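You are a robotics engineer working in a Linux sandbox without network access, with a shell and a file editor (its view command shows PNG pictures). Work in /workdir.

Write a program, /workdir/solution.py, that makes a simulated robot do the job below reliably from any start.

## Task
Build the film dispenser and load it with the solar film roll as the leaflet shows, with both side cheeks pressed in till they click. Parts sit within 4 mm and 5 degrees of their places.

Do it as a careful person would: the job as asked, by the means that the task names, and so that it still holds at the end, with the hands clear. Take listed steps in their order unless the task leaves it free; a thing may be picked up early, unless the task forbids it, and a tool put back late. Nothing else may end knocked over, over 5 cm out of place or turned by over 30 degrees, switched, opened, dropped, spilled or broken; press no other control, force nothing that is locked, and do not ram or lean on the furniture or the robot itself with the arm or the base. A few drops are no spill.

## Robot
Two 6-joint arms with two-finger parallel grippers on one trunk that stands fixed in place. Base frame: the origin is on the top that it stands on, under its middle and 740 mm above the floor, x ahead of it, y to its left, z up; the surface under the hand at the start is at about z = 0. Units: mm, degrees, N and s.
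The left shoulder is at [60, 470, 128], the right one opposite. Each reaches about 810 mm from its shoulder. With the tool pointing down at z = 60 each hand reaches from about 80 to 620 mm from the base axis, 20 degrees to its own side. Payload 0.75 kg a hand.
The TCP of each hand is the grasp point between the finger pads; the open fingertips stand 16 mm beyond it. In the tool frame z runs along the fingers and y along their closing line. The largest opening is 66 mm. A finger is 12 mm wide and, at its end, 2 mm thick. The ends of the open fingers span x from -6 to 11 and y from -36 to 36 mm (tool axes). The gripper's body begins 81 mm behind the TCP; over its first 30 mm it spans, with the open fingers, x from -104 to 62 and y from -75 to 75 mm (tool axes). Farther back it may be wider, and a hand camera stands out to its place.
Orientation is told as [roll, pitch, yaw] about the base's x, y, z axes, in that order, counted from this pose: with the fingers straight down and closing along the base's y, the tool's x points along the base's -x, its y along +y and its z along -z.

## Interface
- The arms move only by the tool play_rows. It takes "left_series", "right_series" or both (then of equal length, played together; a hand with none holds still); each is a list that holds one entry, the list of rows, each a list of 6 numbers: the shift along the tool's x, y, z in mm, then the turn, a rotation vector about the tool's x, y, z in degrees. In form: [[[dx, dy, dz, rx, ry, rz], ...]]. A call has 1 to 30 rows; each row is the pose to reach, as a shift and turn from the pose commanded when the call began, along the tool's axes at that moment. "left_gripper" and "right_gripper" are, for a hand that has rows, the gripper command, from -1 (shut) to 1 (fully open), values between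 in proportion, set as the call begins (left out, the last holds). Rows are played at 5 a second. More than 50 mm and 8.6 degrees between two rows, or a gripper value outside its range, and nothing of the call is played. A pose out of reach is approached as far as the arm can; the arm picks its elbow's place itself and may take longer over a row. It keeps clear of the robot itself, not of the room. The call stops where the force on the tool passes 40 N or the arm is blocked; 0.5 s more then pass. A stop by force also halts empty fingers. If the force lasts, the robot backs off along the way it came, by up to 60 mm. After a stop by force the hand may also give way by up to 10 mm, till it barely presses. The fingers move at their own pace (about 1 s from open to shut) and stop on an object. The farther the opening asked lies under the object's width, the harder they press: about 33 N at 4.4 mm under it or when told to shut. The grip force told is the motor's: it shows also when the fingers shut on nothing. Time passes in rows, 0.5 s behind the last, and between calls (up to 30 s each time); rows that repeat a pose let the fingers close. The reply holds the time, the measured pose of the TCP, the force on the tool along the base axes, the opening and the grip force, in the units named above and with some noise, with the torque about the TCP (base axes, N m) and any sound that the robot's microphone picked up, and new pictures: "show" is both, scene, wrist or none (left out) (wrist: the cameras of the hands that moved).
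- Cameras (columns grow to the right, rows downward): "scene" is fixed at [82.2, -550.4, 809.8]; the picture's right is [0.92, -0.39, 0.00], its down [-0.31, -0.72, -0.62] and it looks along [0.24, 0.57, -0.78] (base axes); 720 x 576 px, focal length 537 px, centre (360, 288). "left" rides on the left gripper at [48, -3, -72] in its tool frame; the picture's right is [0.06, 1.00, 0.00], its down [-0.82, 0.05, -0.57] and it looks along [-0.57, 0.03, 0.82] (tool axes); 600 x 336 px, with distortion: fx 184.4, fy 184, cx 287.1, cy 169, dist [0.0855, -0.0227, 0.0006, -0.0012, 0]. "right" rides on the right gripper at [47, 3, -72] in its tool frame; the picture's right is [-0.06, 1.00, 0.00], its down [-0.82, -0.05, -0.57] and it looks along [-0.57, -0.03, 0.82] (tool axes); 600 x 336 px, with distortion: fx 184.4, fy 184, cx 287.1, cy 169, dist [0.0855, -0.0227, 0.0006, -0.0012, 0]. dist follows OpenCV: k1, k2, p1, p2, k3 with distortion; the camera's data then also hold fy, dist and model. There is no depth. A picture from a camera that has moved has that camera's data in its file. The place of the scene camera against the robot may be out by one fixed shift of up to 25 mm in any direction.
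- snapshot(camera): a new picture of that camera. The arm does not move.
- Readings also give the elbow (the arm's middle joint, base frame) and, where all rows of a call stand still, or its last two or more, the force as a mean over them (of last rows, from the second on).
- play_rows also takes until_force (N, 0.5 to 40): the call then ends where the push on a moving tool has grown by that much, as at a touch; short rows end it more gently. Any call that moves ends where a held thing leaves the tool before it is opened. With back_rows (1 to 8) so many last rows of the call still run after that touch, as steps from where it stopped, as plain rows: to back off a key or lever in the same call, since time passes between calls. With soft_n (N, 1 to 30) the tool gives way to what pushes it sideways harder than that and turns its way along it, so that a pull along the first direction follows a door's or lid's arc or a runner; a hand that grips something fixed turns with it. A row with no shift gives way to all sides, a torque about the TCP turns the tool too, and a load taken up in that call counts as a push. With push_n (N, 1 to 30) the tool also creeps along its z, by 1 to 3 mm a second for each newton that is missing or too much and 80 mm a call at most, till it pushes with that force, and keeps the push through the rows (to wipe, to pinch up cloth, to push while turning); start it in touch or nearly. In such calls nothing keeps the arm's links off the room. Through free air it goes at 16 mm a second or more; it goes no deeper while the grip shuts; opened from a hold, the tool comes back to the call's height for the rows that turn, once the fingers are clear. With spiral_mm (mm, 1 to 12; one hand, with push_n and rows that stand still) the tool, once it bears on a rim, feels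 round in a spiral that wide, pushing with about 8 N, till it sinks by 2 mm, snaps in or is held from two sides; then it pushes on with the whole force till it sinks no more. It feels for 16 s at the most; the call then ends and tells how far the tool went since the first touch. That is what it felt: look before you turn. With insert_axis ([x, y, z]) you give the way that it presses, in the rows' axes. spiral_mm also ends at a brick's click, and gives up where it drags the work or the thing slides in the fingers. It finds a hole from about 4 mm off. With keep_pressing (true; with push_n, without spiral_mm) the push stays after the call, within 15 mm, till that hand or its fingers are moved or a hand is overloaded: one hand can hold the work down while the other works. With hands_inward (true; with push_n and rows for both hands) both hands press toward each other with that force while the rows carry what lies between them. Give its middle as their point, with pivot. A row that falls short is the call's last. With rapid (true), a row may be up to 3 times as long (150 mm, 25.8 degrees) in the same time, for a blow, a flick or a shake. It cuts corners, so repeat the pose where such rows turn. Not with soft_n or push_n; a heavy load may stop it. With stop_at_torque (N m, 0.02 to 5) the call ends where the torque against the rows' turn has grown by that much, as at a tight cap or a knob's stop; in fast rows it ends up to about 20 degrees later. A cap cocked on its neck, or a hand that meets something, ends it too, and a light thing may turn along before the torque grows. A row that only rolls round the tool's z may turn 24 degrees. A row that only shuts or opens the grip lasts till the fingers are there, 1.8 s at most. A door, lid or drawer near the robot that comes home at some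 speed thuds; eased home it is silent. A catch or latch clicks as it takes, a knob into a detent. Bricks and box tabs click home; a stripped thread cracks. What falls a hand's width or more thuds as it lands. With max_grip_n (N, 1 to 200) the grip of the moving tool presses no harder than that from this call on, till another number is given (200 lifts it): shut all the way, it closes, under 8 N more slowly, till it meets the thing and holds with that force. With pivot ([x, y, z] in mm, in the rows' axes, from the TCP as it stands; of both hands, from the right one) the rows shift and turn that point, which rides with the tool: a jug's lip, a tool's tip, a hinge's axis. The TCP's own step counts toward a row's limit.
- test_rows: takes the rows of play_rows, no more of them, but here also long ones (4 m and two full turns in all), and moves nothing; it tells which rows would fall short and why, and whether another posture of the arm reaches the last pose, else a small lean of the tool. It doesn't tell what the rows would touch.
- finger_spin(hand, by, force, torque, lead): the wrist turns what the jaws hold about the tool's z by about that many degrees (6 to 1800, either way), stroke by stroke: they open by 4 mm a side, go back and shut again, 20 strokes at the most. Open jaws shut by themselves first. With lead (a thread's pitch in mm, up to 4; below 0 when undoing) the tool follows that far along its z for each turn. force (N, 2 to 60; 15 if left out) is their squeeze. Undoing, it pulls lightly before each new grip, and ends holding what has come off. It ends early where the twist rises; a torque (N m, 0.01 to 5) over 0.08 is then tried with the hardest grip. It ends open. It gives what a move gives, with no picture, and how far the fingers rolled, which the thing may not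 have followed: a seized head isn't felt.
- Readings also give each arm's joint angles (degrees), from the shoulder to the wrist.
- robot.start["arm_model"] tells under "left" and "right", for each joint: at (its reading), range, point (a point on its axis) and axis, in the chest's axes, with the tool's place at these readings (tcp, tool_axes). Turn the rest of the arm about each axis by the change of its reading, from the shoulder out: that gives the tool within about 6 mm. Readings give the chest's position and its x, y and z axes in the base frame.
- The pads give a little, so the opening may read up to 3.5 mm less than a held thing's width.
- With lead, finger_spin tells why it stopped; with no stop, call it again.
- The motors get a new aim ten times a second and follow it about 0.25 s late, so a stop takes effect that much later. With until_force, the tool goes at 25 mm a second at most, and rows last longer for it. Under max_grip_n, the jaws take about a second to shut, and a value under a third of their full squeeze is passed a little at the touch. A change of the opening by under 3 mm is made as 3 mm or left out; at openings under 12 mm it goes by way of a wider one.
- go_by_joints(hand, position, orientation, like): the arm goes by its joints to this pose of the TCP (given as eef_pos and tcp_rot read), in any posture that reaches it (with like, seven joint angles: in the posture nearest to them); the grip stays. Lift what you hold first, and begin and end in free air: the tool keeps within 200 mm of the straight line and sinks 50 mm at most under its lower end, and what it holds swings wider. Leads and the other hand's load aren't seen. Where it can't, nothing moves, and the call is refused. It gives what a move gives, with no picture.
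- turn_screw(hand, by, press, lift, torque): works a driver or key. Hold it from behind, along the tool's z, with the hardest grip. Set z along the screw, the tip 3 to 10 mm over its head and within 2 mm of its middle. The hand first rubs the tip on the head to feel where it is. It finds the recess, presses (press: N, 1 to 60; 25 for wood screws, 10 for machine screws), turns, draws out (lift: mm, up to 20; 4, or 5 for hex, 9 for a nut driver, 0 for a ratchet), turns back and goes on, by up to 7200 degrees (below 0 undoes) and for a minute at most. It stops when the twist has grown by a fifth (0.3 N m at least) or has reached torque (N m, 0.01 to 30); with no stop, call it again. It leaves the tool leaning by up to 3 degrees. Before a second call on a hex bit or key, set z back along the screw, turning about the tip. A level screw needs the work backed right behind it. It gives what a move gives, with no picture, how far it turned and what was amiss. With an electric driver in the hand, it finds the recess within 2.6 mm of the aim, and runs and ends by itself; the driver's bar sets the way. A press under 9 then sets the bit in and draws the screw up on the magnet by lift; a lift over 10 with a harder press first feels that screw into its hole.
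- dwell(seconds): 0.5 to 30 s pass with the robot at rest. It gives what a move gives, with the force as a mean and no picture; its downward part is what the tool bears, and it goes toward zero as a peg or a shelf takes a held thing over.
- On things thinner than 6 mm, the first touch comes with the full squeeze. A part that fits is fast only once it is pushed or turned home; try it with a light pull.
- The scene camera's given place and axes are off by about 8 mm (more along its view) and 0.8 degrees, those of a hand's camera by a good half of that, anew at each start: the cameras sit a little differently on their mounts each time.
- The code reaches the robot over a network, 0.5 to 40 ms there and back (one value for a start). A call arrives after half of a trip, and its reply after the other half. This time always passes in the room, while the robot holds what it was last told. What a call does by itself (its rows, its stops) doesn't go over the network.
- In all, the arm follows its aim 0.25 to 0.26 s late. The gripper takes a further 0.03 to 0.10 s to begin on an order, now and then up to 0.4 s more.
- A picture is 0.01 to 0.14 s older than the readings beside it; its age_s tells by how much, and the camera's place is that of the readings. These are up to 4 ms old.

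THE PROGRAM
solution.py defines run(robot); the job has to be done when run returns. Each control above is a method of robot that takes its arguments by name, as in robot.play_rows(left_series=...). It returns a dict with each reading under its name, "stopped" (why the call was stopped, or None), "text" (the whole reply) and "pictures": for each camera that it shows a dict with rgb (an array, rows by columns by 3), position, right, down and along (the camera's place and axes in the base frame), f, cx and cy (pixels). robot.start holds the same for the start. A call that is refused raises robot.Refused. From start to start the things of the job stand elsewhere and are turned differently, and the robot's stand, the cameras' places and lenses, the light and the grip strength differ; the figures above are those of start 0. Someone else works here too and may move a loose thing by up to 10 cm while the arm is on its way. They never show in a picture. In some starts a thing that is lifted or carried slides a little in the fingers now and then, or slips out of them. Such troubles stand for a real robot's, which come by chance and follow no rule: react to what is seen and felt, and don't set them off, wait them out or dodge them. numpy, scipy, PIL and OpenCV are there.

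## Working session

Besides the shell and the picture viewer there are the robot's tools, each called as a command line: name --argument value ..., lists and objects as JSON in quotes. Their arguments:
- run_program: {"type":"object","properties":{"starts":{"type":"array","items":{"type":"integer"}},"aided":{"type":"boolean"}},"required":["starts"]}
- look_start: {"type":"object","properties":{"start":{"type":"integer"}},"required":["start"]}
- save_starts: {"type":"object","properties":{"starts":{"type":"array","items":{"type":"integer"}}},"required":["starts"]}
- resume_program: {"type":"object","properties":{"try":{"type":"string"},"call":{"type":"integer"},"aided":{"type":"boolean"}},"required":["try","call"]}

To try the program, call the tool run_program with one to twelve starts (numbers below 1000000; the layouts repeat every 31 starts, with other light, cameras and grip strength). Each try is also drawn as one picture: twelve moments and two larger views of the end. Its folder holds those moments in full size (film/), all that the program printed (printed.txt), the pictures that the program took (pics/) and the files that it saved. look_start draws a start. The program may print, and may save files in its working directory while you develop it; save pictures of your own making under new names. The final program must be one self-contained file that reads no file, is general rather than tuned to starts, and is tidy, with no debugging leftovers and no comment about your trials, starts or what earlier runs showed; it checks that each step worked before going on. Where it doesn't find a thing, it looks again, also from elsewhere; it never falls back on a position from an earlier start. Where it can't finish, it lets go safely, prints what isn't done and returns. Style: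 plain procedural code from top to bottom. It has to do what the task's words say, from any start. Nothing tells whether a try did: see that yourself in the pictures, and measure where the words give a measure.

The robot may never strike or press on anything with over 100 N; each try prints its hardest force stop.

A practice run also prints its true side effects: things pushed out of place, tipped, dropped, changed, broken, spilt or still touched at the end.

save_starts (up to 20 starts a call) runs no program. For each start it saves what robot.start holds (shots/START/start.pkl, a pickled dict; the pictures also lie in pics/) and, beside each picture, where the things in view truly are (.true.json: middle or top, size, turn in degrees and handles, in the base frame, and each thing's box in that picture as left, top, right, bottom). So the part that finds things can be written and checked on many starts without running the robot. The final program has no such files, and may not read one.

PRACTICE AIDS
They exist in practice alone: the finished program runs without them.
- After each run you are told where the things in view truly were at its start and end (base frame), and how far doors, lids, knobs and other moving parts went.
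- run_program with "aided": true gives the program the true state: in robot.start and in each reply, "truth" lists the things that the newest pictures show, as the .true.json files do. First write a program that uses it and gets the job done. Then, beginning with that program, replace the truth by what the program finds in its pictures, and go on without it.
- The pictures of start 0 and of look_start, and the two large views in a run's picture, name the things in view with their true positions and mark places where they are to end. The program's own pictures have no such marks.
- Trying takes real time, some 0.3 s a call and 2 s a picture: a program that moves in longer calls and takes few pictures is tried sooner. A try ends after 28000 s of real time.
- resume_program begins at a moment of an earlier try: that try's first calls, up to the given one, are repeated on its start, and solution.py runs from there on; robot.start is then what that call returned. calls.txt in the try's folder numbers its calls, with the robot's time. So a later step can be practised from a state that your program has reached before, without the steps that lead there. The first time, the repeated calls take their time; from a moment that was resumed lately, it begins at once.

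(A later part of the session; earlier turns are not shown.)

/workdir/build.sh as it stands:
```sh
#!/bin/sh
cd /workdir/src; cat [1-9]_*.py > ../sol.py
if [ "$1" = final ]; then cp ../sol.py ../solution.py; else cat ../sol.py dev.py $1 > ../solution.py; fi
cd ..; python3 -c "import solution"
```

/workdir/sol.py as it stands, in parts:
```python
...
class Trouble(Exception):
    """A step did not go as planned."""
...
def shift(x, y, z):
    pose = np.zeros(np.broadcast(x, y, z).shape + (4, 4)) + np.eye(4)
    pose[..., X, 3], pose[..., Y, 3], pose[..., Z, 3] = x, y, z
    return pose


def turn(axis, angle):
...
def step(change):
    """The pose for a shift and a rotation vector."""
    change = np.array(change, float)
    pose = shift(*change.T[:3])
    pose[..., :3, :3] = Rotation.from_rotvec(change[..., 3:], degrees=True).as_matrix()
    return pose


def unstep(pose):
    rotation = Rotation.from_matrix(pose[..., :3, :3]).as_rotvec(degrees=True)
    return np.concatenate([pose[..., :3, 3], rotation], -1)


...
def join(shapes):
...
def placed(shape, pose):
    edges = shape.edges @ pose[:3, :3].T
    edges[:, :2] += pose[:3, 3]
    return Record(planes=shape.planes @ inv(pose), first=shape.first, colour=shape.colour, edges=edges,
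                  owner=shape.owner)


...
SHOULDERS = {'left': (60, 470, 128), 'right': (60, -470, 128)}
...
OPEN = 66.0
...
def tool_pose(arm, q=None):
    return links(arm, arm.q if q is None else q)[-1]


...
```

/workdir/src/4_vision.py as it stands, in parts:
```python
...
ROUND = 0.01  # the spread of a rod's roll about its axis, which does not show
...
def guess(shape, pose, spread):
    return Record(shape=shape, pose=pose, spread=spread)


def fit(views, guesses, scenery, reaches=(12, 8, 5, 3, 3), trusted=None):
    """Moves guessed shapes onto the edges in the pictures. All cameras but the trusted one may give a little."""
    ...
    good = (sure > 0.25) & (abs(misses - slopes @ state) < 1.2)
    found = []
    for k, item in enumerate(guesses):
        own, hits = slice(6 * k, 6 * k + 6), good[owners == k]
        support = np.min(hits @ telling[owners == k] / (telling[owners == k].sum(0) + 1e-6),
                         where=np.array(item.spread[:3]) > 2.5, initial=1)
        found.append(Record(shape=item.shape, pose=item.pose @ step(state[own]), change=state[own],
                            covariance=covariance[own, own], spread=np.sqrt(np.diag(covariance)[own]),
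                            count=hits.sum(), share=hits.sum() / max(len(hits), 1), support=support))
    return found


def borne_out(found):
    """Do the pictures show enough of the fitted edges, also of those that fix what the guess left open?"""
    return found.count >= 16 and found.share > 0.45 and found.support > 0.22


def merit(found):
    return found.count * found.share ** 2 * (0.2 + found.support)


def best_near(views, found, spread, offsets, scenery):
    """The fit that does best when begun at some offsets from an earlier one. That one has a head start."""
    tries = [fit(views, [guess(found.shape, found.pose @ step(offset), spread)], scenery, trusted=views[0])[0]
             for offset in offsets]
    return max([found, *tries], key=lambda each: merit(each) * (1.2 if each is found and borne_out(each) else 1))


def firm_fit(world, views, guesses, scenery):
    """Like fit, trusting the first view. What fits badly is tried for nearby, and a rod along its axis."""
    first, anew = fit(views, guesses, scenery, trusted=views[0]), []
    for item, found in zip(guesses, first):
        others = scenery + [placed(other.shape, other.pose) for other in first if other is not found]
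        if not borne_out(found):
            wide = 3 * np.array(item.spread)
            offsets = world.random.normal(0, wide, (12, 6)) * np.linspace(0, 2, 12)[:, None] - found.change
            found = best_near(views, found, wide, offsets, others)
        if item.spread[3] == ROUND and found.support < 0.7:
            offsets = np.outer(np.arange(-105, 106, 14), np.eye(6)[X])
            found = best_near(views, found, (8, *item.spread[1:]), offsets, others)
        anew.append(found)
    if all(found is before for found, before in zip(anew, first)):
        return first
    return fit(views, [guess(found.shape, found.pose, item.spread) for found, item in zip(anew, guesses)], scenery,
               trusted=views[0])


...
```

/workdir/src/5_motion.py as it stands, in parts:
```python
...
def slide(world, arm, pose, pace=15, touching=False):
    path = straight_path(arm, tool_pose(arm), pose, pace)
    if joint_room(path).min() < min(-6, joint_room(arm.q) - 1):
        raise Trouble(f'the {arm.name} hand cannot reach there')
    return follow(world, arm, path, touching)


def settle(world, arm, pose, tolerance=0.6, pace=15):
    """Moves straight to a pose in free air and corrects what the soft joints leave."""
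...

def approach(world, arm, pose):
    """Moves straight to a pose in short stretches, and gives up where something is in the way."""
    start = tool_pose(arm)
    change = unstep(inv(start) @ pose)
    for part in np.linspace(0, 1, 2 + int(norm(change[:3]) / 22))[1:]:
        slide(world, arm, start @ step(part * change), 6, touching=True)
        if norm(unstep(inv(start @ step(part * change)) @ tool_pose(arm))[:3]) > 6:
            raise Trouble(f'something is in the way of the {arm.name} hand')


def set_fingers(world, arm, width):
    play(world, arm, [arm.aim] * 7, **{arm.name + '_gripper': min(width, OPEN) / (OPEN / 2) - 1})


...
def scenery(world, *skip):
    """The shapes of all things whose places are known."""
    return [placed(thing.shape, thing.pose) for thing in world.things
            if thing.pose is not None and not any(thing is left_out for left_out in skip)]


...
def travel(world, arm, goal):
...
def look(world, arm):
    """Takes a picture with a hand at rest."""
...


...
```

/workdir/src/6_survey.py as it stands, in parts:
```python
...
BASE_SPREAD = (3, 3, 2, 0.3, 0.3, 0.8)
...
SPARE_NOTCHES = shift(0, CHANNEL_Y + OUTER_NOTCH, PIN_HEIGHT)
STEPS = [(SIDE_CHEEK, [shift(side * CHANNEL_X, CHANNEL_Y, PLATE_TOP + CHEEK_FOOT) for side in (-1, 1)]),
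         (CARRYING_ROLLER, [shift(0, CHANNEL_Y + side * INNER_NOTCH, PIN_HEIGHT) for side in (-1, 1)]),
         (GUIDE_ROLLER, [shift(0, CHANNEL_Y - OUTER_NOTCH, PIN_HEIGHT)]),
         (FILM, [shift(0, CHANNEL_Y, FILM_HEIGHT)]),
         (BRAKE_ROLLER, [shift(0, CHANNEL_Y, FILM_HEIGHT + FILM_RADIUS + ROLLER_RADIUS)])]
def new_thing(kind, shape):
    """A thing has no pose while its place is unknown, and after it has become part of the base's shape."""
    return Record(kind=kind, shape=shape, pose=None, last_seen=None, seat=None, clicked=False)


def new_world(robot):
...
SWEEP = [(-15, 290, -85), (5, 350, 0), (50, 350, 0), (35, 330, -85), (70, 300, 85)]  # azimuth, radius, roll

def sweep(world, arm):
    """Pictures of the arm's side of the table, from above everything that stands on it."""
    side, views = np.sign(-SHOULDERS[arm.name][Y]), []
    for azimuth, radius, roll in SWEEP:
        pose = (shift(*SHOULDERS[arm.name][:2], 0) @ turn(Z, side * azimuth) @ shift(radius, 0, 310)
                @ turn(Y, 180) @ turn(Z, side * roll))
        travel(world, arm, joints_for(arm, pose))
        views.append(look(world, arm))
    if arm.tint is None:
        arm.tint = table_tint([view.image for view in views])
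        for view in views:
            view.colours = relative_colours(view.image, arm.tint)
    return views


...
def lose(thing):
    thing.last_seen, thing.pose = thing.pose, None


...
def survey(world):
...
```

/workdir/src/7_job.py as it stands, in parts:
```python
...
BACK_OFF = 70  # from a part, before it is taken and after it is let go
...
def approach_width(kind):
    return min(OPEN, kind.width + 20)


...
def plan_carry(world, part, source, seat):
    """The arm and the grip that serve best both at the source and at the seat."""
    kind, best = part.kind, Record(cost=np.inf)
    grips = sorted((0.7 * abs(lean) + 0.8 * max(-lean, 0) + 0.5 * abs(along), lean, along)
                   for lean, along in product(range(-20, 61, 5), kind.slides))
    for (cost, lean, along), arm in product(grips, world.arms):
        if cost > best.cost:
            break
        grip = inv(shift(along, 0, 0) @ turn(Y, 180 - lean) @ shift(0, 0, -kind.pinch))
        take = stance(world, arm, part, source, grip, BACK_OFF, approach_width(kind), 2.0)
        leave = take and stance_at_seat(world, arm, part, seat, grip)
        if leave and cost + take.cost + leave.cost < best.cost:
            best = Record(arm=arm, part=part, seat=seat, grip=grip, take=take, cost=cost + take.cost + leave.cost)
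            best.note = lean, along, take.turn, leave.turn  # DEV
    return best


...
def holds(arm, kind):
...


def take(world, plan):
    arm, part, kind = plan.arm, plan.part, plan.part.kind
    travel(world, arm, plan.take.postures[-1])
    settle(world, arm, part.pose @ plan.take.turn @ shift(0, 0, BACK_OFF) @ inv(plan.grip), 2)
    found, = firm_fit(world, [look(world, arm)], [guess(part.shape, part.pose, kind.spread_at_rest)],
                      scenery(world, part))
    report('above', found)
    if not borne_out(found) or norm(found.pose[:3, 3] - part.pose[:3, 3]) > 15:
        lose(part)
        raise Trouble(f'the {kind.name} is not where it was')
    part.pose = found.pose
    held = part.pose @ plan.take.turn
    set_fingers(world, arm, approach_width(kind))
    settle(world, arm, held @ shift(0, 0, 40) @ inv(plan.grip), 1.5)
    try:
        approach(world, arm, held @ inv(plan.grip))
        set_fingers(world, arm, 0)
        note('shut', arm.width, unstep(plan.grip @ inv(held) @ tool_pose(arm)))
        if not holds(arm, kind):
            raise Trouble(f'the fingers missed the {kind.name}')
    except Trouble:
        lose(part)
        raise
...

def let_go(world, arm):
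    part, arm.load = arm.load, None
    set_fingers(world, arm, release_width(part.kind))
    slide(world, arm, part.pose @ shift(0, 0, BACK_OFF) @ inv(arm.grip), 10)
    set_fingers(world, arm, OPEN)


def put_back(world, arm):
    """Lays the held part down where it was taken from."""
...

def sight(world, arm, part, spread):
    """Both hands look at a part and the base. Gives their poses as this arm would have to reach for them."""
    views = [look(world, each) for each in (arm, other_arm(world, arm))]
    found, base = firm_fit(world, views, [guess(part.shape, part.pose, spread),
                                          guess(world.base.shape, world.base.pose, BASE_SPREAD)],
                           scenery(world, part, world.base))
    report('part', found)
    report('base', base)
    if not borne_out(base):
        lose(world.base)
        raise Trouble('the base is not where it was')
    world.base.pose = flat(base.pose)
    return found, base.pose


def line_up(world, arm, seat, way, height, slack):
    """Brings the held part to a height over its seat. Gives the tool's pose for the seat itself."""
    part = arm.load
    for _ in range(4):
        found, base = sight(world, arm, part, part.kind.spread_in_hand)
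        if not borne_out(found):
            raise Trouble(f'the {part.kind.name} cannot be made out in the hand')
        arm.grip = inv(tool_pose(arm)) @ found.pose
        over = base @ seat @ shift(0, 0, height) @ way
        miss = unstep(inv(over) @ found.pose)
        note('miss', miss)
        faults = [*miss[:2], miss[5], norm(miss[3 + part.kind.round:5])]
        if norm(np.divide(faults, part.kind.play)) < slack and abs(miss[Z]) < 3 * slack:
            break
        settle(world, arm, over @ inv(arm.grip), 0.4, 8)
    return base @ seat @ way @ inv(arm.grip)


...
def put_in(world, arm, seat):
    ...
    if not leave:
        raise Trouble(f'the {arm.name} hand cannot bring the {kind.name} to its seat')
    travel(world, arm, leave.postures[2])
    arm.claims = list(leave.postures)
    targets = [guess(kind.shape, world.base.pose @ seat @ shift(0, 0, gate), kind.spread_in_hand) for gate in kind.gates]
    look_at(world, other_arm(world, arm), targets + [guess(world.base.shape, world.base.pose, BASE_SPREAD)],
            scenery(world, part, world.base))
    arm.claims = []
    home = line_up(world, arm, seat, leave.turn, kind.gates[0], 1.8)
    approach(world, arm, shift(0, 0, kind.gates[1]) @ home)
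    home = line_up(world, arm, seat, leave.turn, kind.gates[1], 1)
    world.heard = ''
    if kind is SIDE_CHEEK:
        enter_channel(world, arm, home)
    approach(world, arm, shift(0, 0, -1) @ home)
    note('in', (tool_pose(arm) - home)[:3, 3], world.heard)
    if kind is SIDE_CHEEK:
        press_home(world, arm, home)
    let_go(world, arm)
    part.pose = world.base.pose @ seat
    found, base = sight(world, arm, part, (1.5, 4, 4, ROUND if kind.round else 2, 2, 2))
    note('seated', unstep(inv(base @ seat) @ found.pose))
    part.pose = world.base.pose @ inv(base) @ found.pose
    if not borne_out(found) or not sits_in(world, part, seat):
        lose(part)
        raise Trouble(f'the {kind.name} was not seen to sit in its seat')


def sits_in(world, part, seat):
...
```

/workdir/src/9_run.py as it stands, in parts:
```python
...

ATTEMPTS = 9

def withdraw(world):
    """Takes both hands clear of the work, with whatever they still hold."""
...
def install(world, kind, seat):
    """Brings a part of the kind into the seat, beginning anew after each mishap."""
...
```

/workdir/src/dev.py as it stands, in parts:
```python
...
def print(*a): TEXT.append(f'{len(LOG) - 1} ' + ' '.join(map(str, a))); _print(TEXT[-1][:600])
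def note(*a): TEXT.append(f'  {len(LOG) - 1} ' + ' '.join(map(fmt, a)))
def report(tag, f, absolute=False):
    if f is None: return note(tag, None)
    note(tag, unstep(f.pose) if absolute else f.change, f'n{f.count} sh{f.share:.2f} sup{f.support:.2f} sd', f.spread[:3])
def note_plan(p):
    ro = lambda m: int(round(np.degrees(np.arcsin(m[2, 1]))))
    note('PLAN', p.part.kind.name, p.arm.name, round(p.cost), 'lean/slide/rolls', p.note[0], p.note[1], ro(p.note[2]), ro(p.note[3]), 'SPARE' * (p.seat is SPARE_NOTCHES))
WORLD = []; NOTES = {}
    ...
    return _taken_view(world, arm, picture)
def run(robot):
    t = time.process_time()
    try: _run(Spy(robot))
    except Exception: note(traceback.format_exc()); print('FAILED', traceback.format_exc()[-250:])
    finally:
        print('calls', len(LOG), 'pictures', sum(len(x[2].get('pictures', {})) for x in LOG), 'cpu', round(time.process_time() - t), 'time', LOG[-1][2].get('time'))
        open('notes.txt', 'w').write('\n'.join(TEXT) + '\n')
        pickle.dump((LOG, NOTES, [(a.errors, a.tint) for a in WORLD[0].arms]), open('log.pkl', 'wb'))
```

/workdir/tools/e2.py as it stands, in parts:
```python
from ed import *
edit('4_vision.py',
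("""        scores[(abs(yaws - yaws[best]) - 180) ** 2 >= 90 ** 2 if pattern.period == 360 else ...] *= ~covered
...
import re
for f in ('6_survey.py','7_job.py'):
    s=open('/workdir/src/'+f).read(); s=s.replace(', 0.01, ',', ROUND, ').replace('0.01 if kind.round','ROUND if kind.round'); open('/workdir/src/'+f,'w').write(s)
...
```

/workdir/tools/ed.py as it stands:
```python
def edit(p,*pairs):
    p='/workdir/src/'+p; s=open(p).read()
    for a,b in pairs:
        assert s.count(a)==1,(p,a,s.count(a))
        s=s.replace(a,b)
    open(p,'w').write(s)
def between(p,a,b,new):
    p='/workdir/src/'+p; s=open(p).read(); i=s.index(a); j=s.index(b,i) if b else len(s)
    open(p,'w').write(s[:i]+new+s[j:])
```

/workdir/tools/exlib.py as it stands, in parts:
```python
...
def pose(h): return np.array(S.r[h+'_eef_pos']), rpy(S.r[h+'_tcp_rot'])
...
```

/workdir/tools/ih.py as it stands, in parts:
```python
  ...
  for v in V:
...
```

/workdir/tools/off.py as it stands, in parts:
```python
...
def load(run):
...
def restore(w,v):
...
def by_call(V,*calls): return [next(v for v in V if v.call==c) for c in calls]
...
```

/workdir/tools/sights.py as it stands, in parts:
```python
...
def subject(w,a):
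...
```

View /workdir/view/c.png

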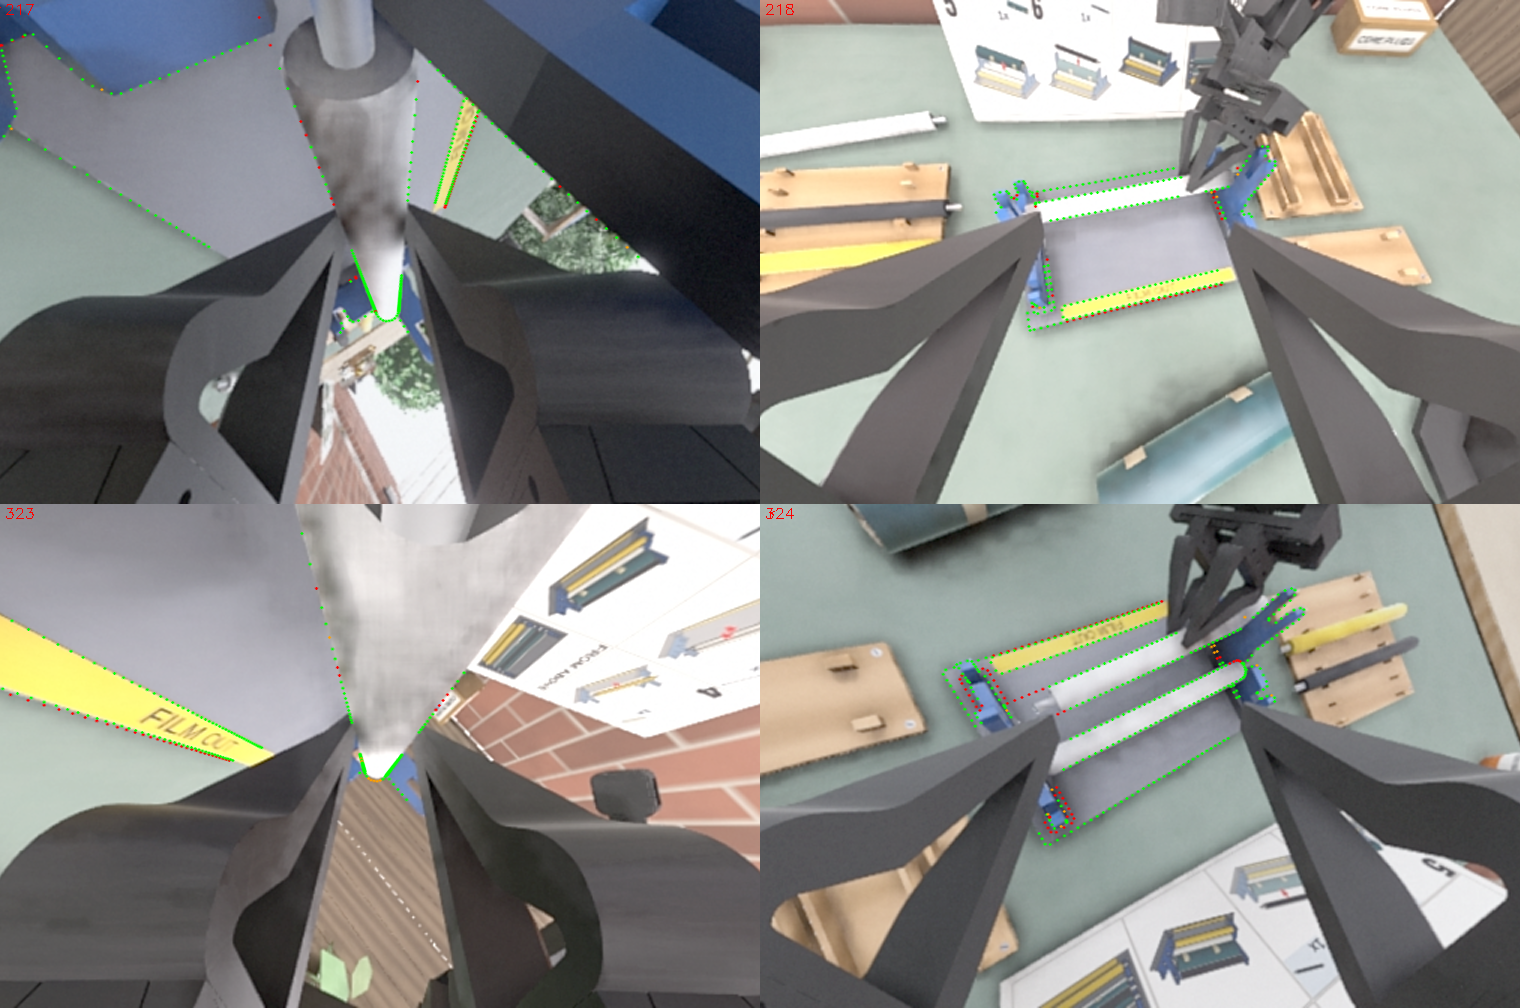

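```bash
cd /workdir/tools; cat > e3.py <<'E'
from ed import *
edit('4_vision.py',
("if item.spread[3] == ROUND and found.support < 0.7:","if item.spread[3] == ROUND and item.spread[X] > 2.5 and (found.share < 0.93 or found.support < 0.8):"),
("count=hits.sum(), share=hits.sum() / max(len(hits), 1), support=support))","count=hits.sum(), missing=(~hits).sum(), share=hits.sum() / max(len(hits), 1),\n                            support=support))"))
edit('5_motion.py',
("def approach(world, arm, pose):","def approach(world, arm, pose, tolerance=6):"),
("@ tool_pose(arm))[:3]) > 6:","@ tool_pose(arm))[:3]) > tolerance:"))
edit('6_survey.py',
("seat=None, clicked=False)","seat=None, clicked=False, failed_plans=[])"),
("""def sweep(world, arm):
    \"\"\"Pictures of the arm's side of the table, from above everything that stands on it.\"\"\"
    side, views = np.sign(-SHOULDERS[arm.name][Y]), []
    for azimuth, radius, roll in SWEEP:
""","""def sweep(world, arm):
    \"\"\"Pictures of the arm's side of the table, from above all that stands on it; a little different each time.\"\"\"
    side, views = np.sign(-SHOULDERS[arm.name][Y]), []
    for azimuth, radius, roll in SWEEP + (arm.tint is not None) * world.random.uniform(-1, 1, (5, 3)) * (8, 10, 30):
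"""))
edit('7_job.py',
("return min(OPEN, kind.width + 20)","return min(OPEN, kind.width + 12)"),
("""        if cost > best.cost:
            break
""","""        if cost > best.cost:
            break
        cost += sum(14 * (along == old.along) + 8 * (abs(lean - old.lean) < 8)
                    for old in part.failed_plans if old.arm is arm)
"""),
("""            best = Record(arm=arm, part=part, seat=seat, grip=grip, take=take, cost=cost + take.cost + leave.cost)
            best.note = lean, along, take.turn, leave.turn  # DEV
""","""            best = Record(arm=arm, part=part, seat=seat, lean=lean, along=along, grip=grip, take=take,
                          cost=cost + take.cost + leave.cost)
"""))
between('7_job.py','def take(world, plan):','def let_go(','''def check_place(world, arm, part):
    """Corrects the pose of a part that is about to be taken, as far as the hand's camera shows it."""
    found, = firm_fit(world, [look(world, arm)], [guess(part.shape, part.pose, part.kind.spread_at_rest)],
                      scenery(world, part))
    report('above', found)
    note('moved', unstep(inv(part.pose) @ found.pose))
    elsewhere = borne_out(found) and norm(found.pose[:3, 3] - part.pose[:3, 3]) > 18
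    if elsewhere or found.missing > 1.5 * found.count + 10:
        raise Trouble(f'the {part.kind.name} is not where it was')
    if borne_out(found):
        part.pose = found.pose


def take(world, plan):
    arm, part, kind = plan.arm, plan.part, plan.part.kind

    def over_part(height):
        return part.pose @ plan.take.turn @ shift(0, 0, height) @ inv(plan.grip)

    part.failed_plans.append(plan)
    travel(world, arm, plan.take.postures[-1])
    try:
        settle(world, arm, over_part(BACK_OFF), 2)
        check_place(world, arm, part)
        set_fingers(world, arm, approach_width(kind))
        settle(world, arm, over_part(42), 1.2)
        check_place(world, arm, part)
        approach(world, arm, over_part(0), 8.5)
        check_place(world, arm, part)
        set_fingers(world, arm, 0)
        note('shut', arm.width, unstep(plan.grip @ inv(part.pose @ plan.take.turn) @ tool_pose(arm)))
        if not holds(arm, kind):
            raise Trouble(f'the fingers missed the {kind.name}')
    except Trouble:
        lose(part)
        raise
    part.failed_plans.pop()
    offset = unstep(inv(plan.grip) @ inv(tool_pose(arm)) @ part.pose @ plan.take.turn) * (1, 0, 1, 0, 1, 0)
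    arm.load, arm.grip, arm.source, part.shape = part, plan.grip @ step(offset), tool_pose(arm), kind.shape
    arm.goal, arm.setbacks = plan.seat, 0
    slide(world, arm, shift(0, 0, BACK_OFF) @ tool_pose(arm), 10)


''')
edit('7_job.py',
("def line_up(world, arm, seat, way, height, slack):","def line_up(world, arm, seat, way, height, spread, slack):"),
("found, base = sight(world, arm, part, part.kind.spread_in_hand)","found, base = sight(world, arm, part, part.pose, spread)"),
("def sight(world, arm, part, spread):","def sight(world, arm, part, pose, spread):"),
("[guess(part.shape, part.pose, spread),\n","[guess(part.shape, pose, spread),\n"),
("kind.gates[0], 1.8)","kind.gates[0], kind.spread_in_hand, 1.8)"),
("kind.gates[1], 1)","kind.gates[1], (2, *kind.spread_in_hand[1:]), 1)"),
("""    part.pose = world.base.pose @ seat
    found, base = sight(world, arm, part, (1.5, 4, 4, ROUND if kind.round else 2, 2, 2))
    note('seated', unstep(inv(base @ seat) @ found.pose))
    part.pose = world.base.pose @ inv(base) @ found.pose
    if not borne_out(found) or not sits_in(world, part, seat):
        lose(part)
        raise""","""    lose(part)
    found, base = sight(world, arm, part, world.base.pose @ seat, (1.5, 4, 4, ROUND if kind.round else 2, 2, 2))
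    note('seated', unstep(inv(base @ seat) @ found.pose))
    part.pose = world.base.pose @ inv(base) @ found.pose
    if not borne_out(found) or not sits_in(world, part, seat):
        lose(part)
        raise"""))
edit('9_run.py',("ATTEMPTS = 9","ATTEMPTS = 12"))
between('9_run.py','def run(robot):',None,'''def run(robot):
    world = new_world(robot)
    try:
        survey(world)
        for kind, seats in STEPS:
            supply = [part.pose[:3, 3] for part in world.parts if part.kind is kind and part.pose is not None]
            shoulder = SHOULDERS['right' if supply and supply[0][Y] < 0 else 'left']
            for seat in sorted(seats, key=lambda seat: -norm((world.base.pose @ seat)[:3, 3] - shoulder)):
                install(world, kind, seat)
        print('The dispenser is built and loaded.')
    except Trouble as trouble:
        left_over = ', '.join(part.kind.name for part in world.parts if part.seat is None)
        print(f'Giving up, because {trouble}. Not fitted: {left_over}.')
        for arm in world.arms:
            with suppress(Trouble):
                withdraw(world)
                if arm.load:
                    put_back(world, arm)
        with suppress(Trouble):
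            withdraw(world)
''')
edit('dev.py',("""    ro = lambda m: int(round(np.degrees(np.arcsin(m[2, 1]))))
    note('PLAN', p.part.kind.name, p.arm.name, round(p.cost), 'lean/slide/rolls', p.note[0], p.note[1], ro(p.note[2]), ro(p.note[3]), 'SPARE' * (p.seat is SPARE_NOTCHES))""",
"""    note('PLAN', p.part.kind.name, p.arm.name, round(p.cost), 'lean/slide/roll', p.lean, p.along, int(round(np.degrees(np.arcsin(p.take.turn[2, 1])))), 'SPARE' * (p.seat is SPARE_NOTCHES))"""),
("if f is None: return note(tag, None)","if f is None: return note(tag, None)"))
E
python3 e3.py; cd ..; ./build.sh; grep -n "note\b\|\.note" tools/plan.py; cd tools; python3 ev.py rod 014_start5; grep -n "def sight" -A14 ../src/7_job.py
```

```text
14:                pl=choose_plan(w,kind,seat); p=pl.part; n=pl.note
014_start5 carry 172 6 worst [8.3 0.2 3.1 0.1 2.7 0.2] share 0.85 0.33 0.76 0.67 n 167 err [9.4 2.1 2.5]
014_start5 carry 248 18 worst [41.1  0.5 16.4  0.2 12.7  0.8] share 0.84 0.55 0.73 0.59 n 112 err [42.9  3.5  3.4]
27 s
139:def sight(world, arm, part, pose, spread):
140-    """Both hands look at a part and the base. Gives their poses as this arm would have to reach for them."""
141-    views = [look(world, each) for each in (arm, other_arm(world, arm))]
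142-    found, base = firm_fit(world, views, [guess(part.shape, pose, spread),
143-                                          guess(world.base.shape, world.base.pose, BASE_SPREAD)],
144-                           scenery(world, part, world.base))
145-    report('part', found)
146-    report('base', base)
147-    if not borne_out(base):
148-        lose(world.base)
149-        raise Trouble('the base is not where it was')
150-    world.base.pose = flat(base.pose)
151-    return found, base.pose
152-
153-
```

```bash
cd /workdir/tools; sed -i 's/n=pl.note/n=(pl.lean,pl.along,pl.take.turn,pl.take.turn)/' plan.py; cat > t8.py <<'E'
from sights import *
w,V=load('014_start5')
for c in (218,300,324,330):
    a,b=by_call(V,c-1,c); restore(w,b); p,held=subject(w,a); sp=p.kind.spread_in_hand; S=scenery(w,p,w.base)
    f,g=fit([a,b],[guess(p.shape,p.pose,sp),guess(w.base.shape,w.base.pose,BASE_SPREAD)],S,trusted=a); O=S+[placed(g.shape,g.pose)]
    print(c,'first',f.count,round(f.share,2),round(f.support,2),round(merit(f)))
    for x in range(-63,64,14):
        h,=fit([a,b],[guess(p.shape,f.pose@shift(x,0,0),(8,*sp[1:]))],O,trusted=a); print(f'  {x}->{unstep(inv(f.pose)@h.pose)[0]:.0f} n{h.count} m{h.missing} s{h.support:.2f} M{merit(h):.0f}',end='')
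    print()
E
python3 t8.py
```

```text
218 first 169 0.91 0.49 97
  -63->-58 n130 m24 s0.23 M40  -49->-43 n141 m25 s0.20 M40  -35->-23 n165 m14 s0.42 M88  -21->-13 n168 m12 s0.69 M130  -7->-7 n170 m14 s0.53 M106  7->6 n169 m24 s0.66 M111  21->13 n155 m32 s0.21 M44  35->23 n143 m22 s0.09 M31  49->43 n127 m26 s0.16 M31  63->58 n122 m27 s0.08 M23
300 first 178 0.84 0.77 122
  -63->-46 n160 m21 s0.14 M43  -49->-43 n172 m13 s0.67 M130  -35->-41 n173 m14 s0.45 M96  -21->-40 n174 m13 s0.45 M98  -7->-15 n175 m33 s0.01 M26  7->1 n180 m33 s0.79 M127  21->14 n162 m47 s0.01 M20  35->29 n154 m54 s0.01 M18  49->42 n149 m55 s0.06 M20  63->50 n139 m59 s0.04 M16
324 first 172 0.86 0.83 130
  -63->-53 n124 m23 s0.19 M34  -49->-36 n157 m12 s0.95 M156  -35->-36 n157 m12 s0.95 M156  -21->-35 n156 m13 s0.95 M153  -7->-8 n161 m32 s0.07 M31  7->1 n174 m25 s0.84 M138  21->14 n158 m39 s0.13 M34  35->22 n151 m43 s0.02 M20  49->40 n142 m49 s0.02 M17  63->51 n137 m42 s0.02 M18
330 first 192 0.91 0.88 170
  -63->-52 n147 m15 s0.12 M39  -49->-35 n168 m13 s0.79 M143  -35->-34 n173 m9 s0.95 M181  -21->-34 n173 m11 s0.89 M167  -7->-8 n182 m21 s0.00 M30  7->3 n181 m25 s0.33 M74  21->16 n176 m35 s0.23 M52  35->23 n177 m32 s0.08 M36  49->34 n165 m44 s0.04 M24  63->54 n155 m34 s0.04 M25
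```

```bash
cd /workdir/tools; cat > e4.py <<'E'
from ed import *
edit('4_vision.py',
("""def merit(found):
    return found.count * found.share ** 2 * (0.2 + found.support)""","""def merit(found, rigour=2):
    return found.count * found.share ** rigour * (0.2 + found.support)"""),
("def best_near(views, found, spread, offsets, scenery):","def best_near(views, found, spread, offsets, scenery, rigour):"),
("key=lambda each: merit(each) * (1.2 if each is found and borne_out(each) else 1))","key=lambda each: merit(each, rigour) * (1.2 if each is found else 1))"),
("wide, offsets, others)","wide, offsets, others, 2)"),("offsets, others)\n        anew","offsets, others, 6)\n        anew"))
E
python3 e4.py; cd ..; ./build.sh; cd tools; (python3 ev.py rod 014_start5 014_start12 > /tmp/a.txt & python3 ev.py rod 014_start2 013_start15 013_start2 > /tmp/b.txt; wait); cat /tmp/a.txt /tmp/b.txt
```

```text
014_start5 carry 172 6 worst [8.3 0.2 3.1 0.1 2.7 0.2] share 0.85 0.33 0.76 0.67 n 167 err [9.4 2.1 2.5]
014_start5 carry 248 18 worst [ 3.   0.4  5.2  0.2 12.7  0.8] share 0.91 0.55 0.73 0.59 n 112 err [1.2 2.  1.1]
48 s
014_start12 carry 179 2 worst [0.  0.1 0.1 0.  0.1 0. ] share 0.92 0.83 0.73 0.63 n 147 err [0.9 0.7 0.3]
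014_start12 carry 215 2 worst [0.6 0.1 0.2 0.  0.1 0. ] share 0.86 0.73 0.77 0.68 n 148 err [0.8 0.7 0.8]
014_start12 guide 249 3 worst [0.4 0.2 0.3 0.  0.1 0.1] share 0.86 0.65 0.78 0.65 n 143 err [0.1 0.7 1. ]
014_start12 film  288 4 worst [0.5 0.5 0.4 0.1 1.1 0.3] share 0.70 0.70 0.80 0.60 n 55 err [0.6 2.9 1.4]
014_start12 brake 334 3 worst [0.2 0.2 0.1 0.  0.1 0. ] share 0.82 0.67 0.64 0.53 n 158 err [1.6 1.2 1.8]
22 s
014_start2 carry 283 5 worst [0.2 0.2 0.2 0.  0.1 0.1] share 0.91 0.82 0.73 0.63 n 109 err [2.  1.1 1.6]
014_start2 carry 333 3 worst [0.2 0.2 0.  0.  0.  0. ] share 0.86 0.57 0.80 0.64 n 122 err [1.2 1.  0.6]
014_start2 guide 374 4 worst [0.3 0.2 0.7 0.1 0.1 0. ] share 0.85 0.72 0.85 0.65 n 171 err [1.  1.  1.1]
014_start2 guide 422 2 worst [0.2 0.2 0.1 0.  0.1 0.1] share 0.84 0.70 0.70 0.62 n 143 err [0.4 0.9 0.2]
014_start2 film  453 4 worst [0.2 0.4 0.2 0.  0.3 0.2] share 0.68 0.67 0.81 0.55 n 54 err [0.8 0.2 1. ]
014_start2 brake 499 2 worst [0.2 0.1 0.2 0.  0.  0. ] share 0.79 0.59 0.67 0.59 n 157 err [1.3 0.9 1. ]
34 s
013_start15 carry 269 7 worst [12.  25.9 16.   0.1  0.7  1.7] share 0.60 0.50 0.61 0.38 n 67 err [nan nan nan]
013_start15 carry 335 8 worst [23.2  0.3  0.5  0.   1.4  0. ] share 0.91 0.35 0.77 0.57 n 85 err [nan nan nan]
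013_start15 guide 422 9 worst [0.6 0.4 1.8 0.1 0.8 0.2] share 0.65 0.66 0.72 0.68 n 102 err [nan nan nan]
013_start15 film  500 9 worst [0.8 0.9 3.7 0.  0.5 0.9] share 0.76 0.77 0.76 0.69 n 71 err [nan nan nan]
49 s
013_start2 carry 234 4 worst [0.1 0.  0.1 0.  0.1 0.1] share 0.91 0.77 0.75 0.66 n 124 err [nan nan nan]
013_start2 carry 282 4 worst [2.3 0.4 0.4 0.1 0.1 0. ] share 0.81 0.40 0.78 0.48 n 95 err [nan nan nan]
013_start2 carry 337 2 worst [0.2 0.2 0.2 0.  0.  0. ] share 0.98 0.89 0.79 0.70 n 128 err [nan nan nan]
013_start2 guide 370 4 worst [0.2 0.2 0.3 0.2 0.1 0. ] share 0.82 0.71 0.80 0.47 n 168 err [nan nan nan]
013_start2 guide 417 3 worst [0.3 0.3 0.2 0.  0.1 0.2] share 0.79 0.69 0.74 0.69 n 119 err [nan nan nan]
013_start2 film  455 5 worst [1.3 0.2 0.8 0.2 0.9 0.8] share 0.76 0.76 0.81 0.62 n 68 err [nan nan nan]
20 s
```

```bash
cd /workdir/tools; ALL=1 python3 ev.py rod 013_start15 | head -20 | cut -c1-70
```

```text
  269 [-0.  0.  0. -0.  0.  0.] 0.86 0.69 [nan nan nan] 
  275 [ 8.4 18.9  6.9 -0.3 -0.2  0.3] 0.60 0.51 [nan nan nan] 
  281 [-9.5 25.5  9.7 -0.2 -0.7  1.8] 0.62 0.50 [nan nan nan] 
  287 [11.8 26.  17.2 -0.2 -1.   1.2] 0.71 0.52 [nan nan nan] 
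  293 [-0.3  0.1  0.7 -0.1 -0.3  0.1] 0.84 0.79 [nan nan nan] 
  299 [-0.6  0.1  1.2 -0.  -0.3  0.1] 0.88 0.85 [nan nan nan] 
  305 [-0.9  0.1  1.1 -0.1 -0.3  0.1] 0.85 0.81 [nan nan nan]
013_start15 carry 269 7 worst [12.  25.9 16.   0.1  0.7  1.7] share 0.

  335 [ 0.  0.  0.  0. -0. -0.] 0.98 0.97 [nan nan nan] 
  341 [-0.2  0.1  0.3  0.  -0.  -0. ] 0.96 0.95 [nan nan nan] 
  347 [-0.3  0.4 -0.1  0.   0.  -0. ] 0.92 0.90 [nan nan nan] 
  353 [22.9  0.2  0.1 -0.  -1.3  0. ] 0.91 0.35 [nan nan nan] 
  359 [-0.9  0.1 -0.3  0.  -1.4 -0. ] 0.97 0.96 [nan nan nan] 
  365 [ 0.2 -0.2 -0.   0.  -1.4 -0. ] 0.92 0.92 [nan nan nan] 
  371 [-1.2  0.2 -0.3  0.  -1.4  0. ] 0.95 0.58 [nan nan nan] 
  377 [-0.5  0.3 -0.5  0.  -1.4 -0. ] 0.93 0.76 [nan nan nan]
013_start15 carry 335 8 worst [23.2  0.3  0.5  0.   1.4  0. ] share 0.
```

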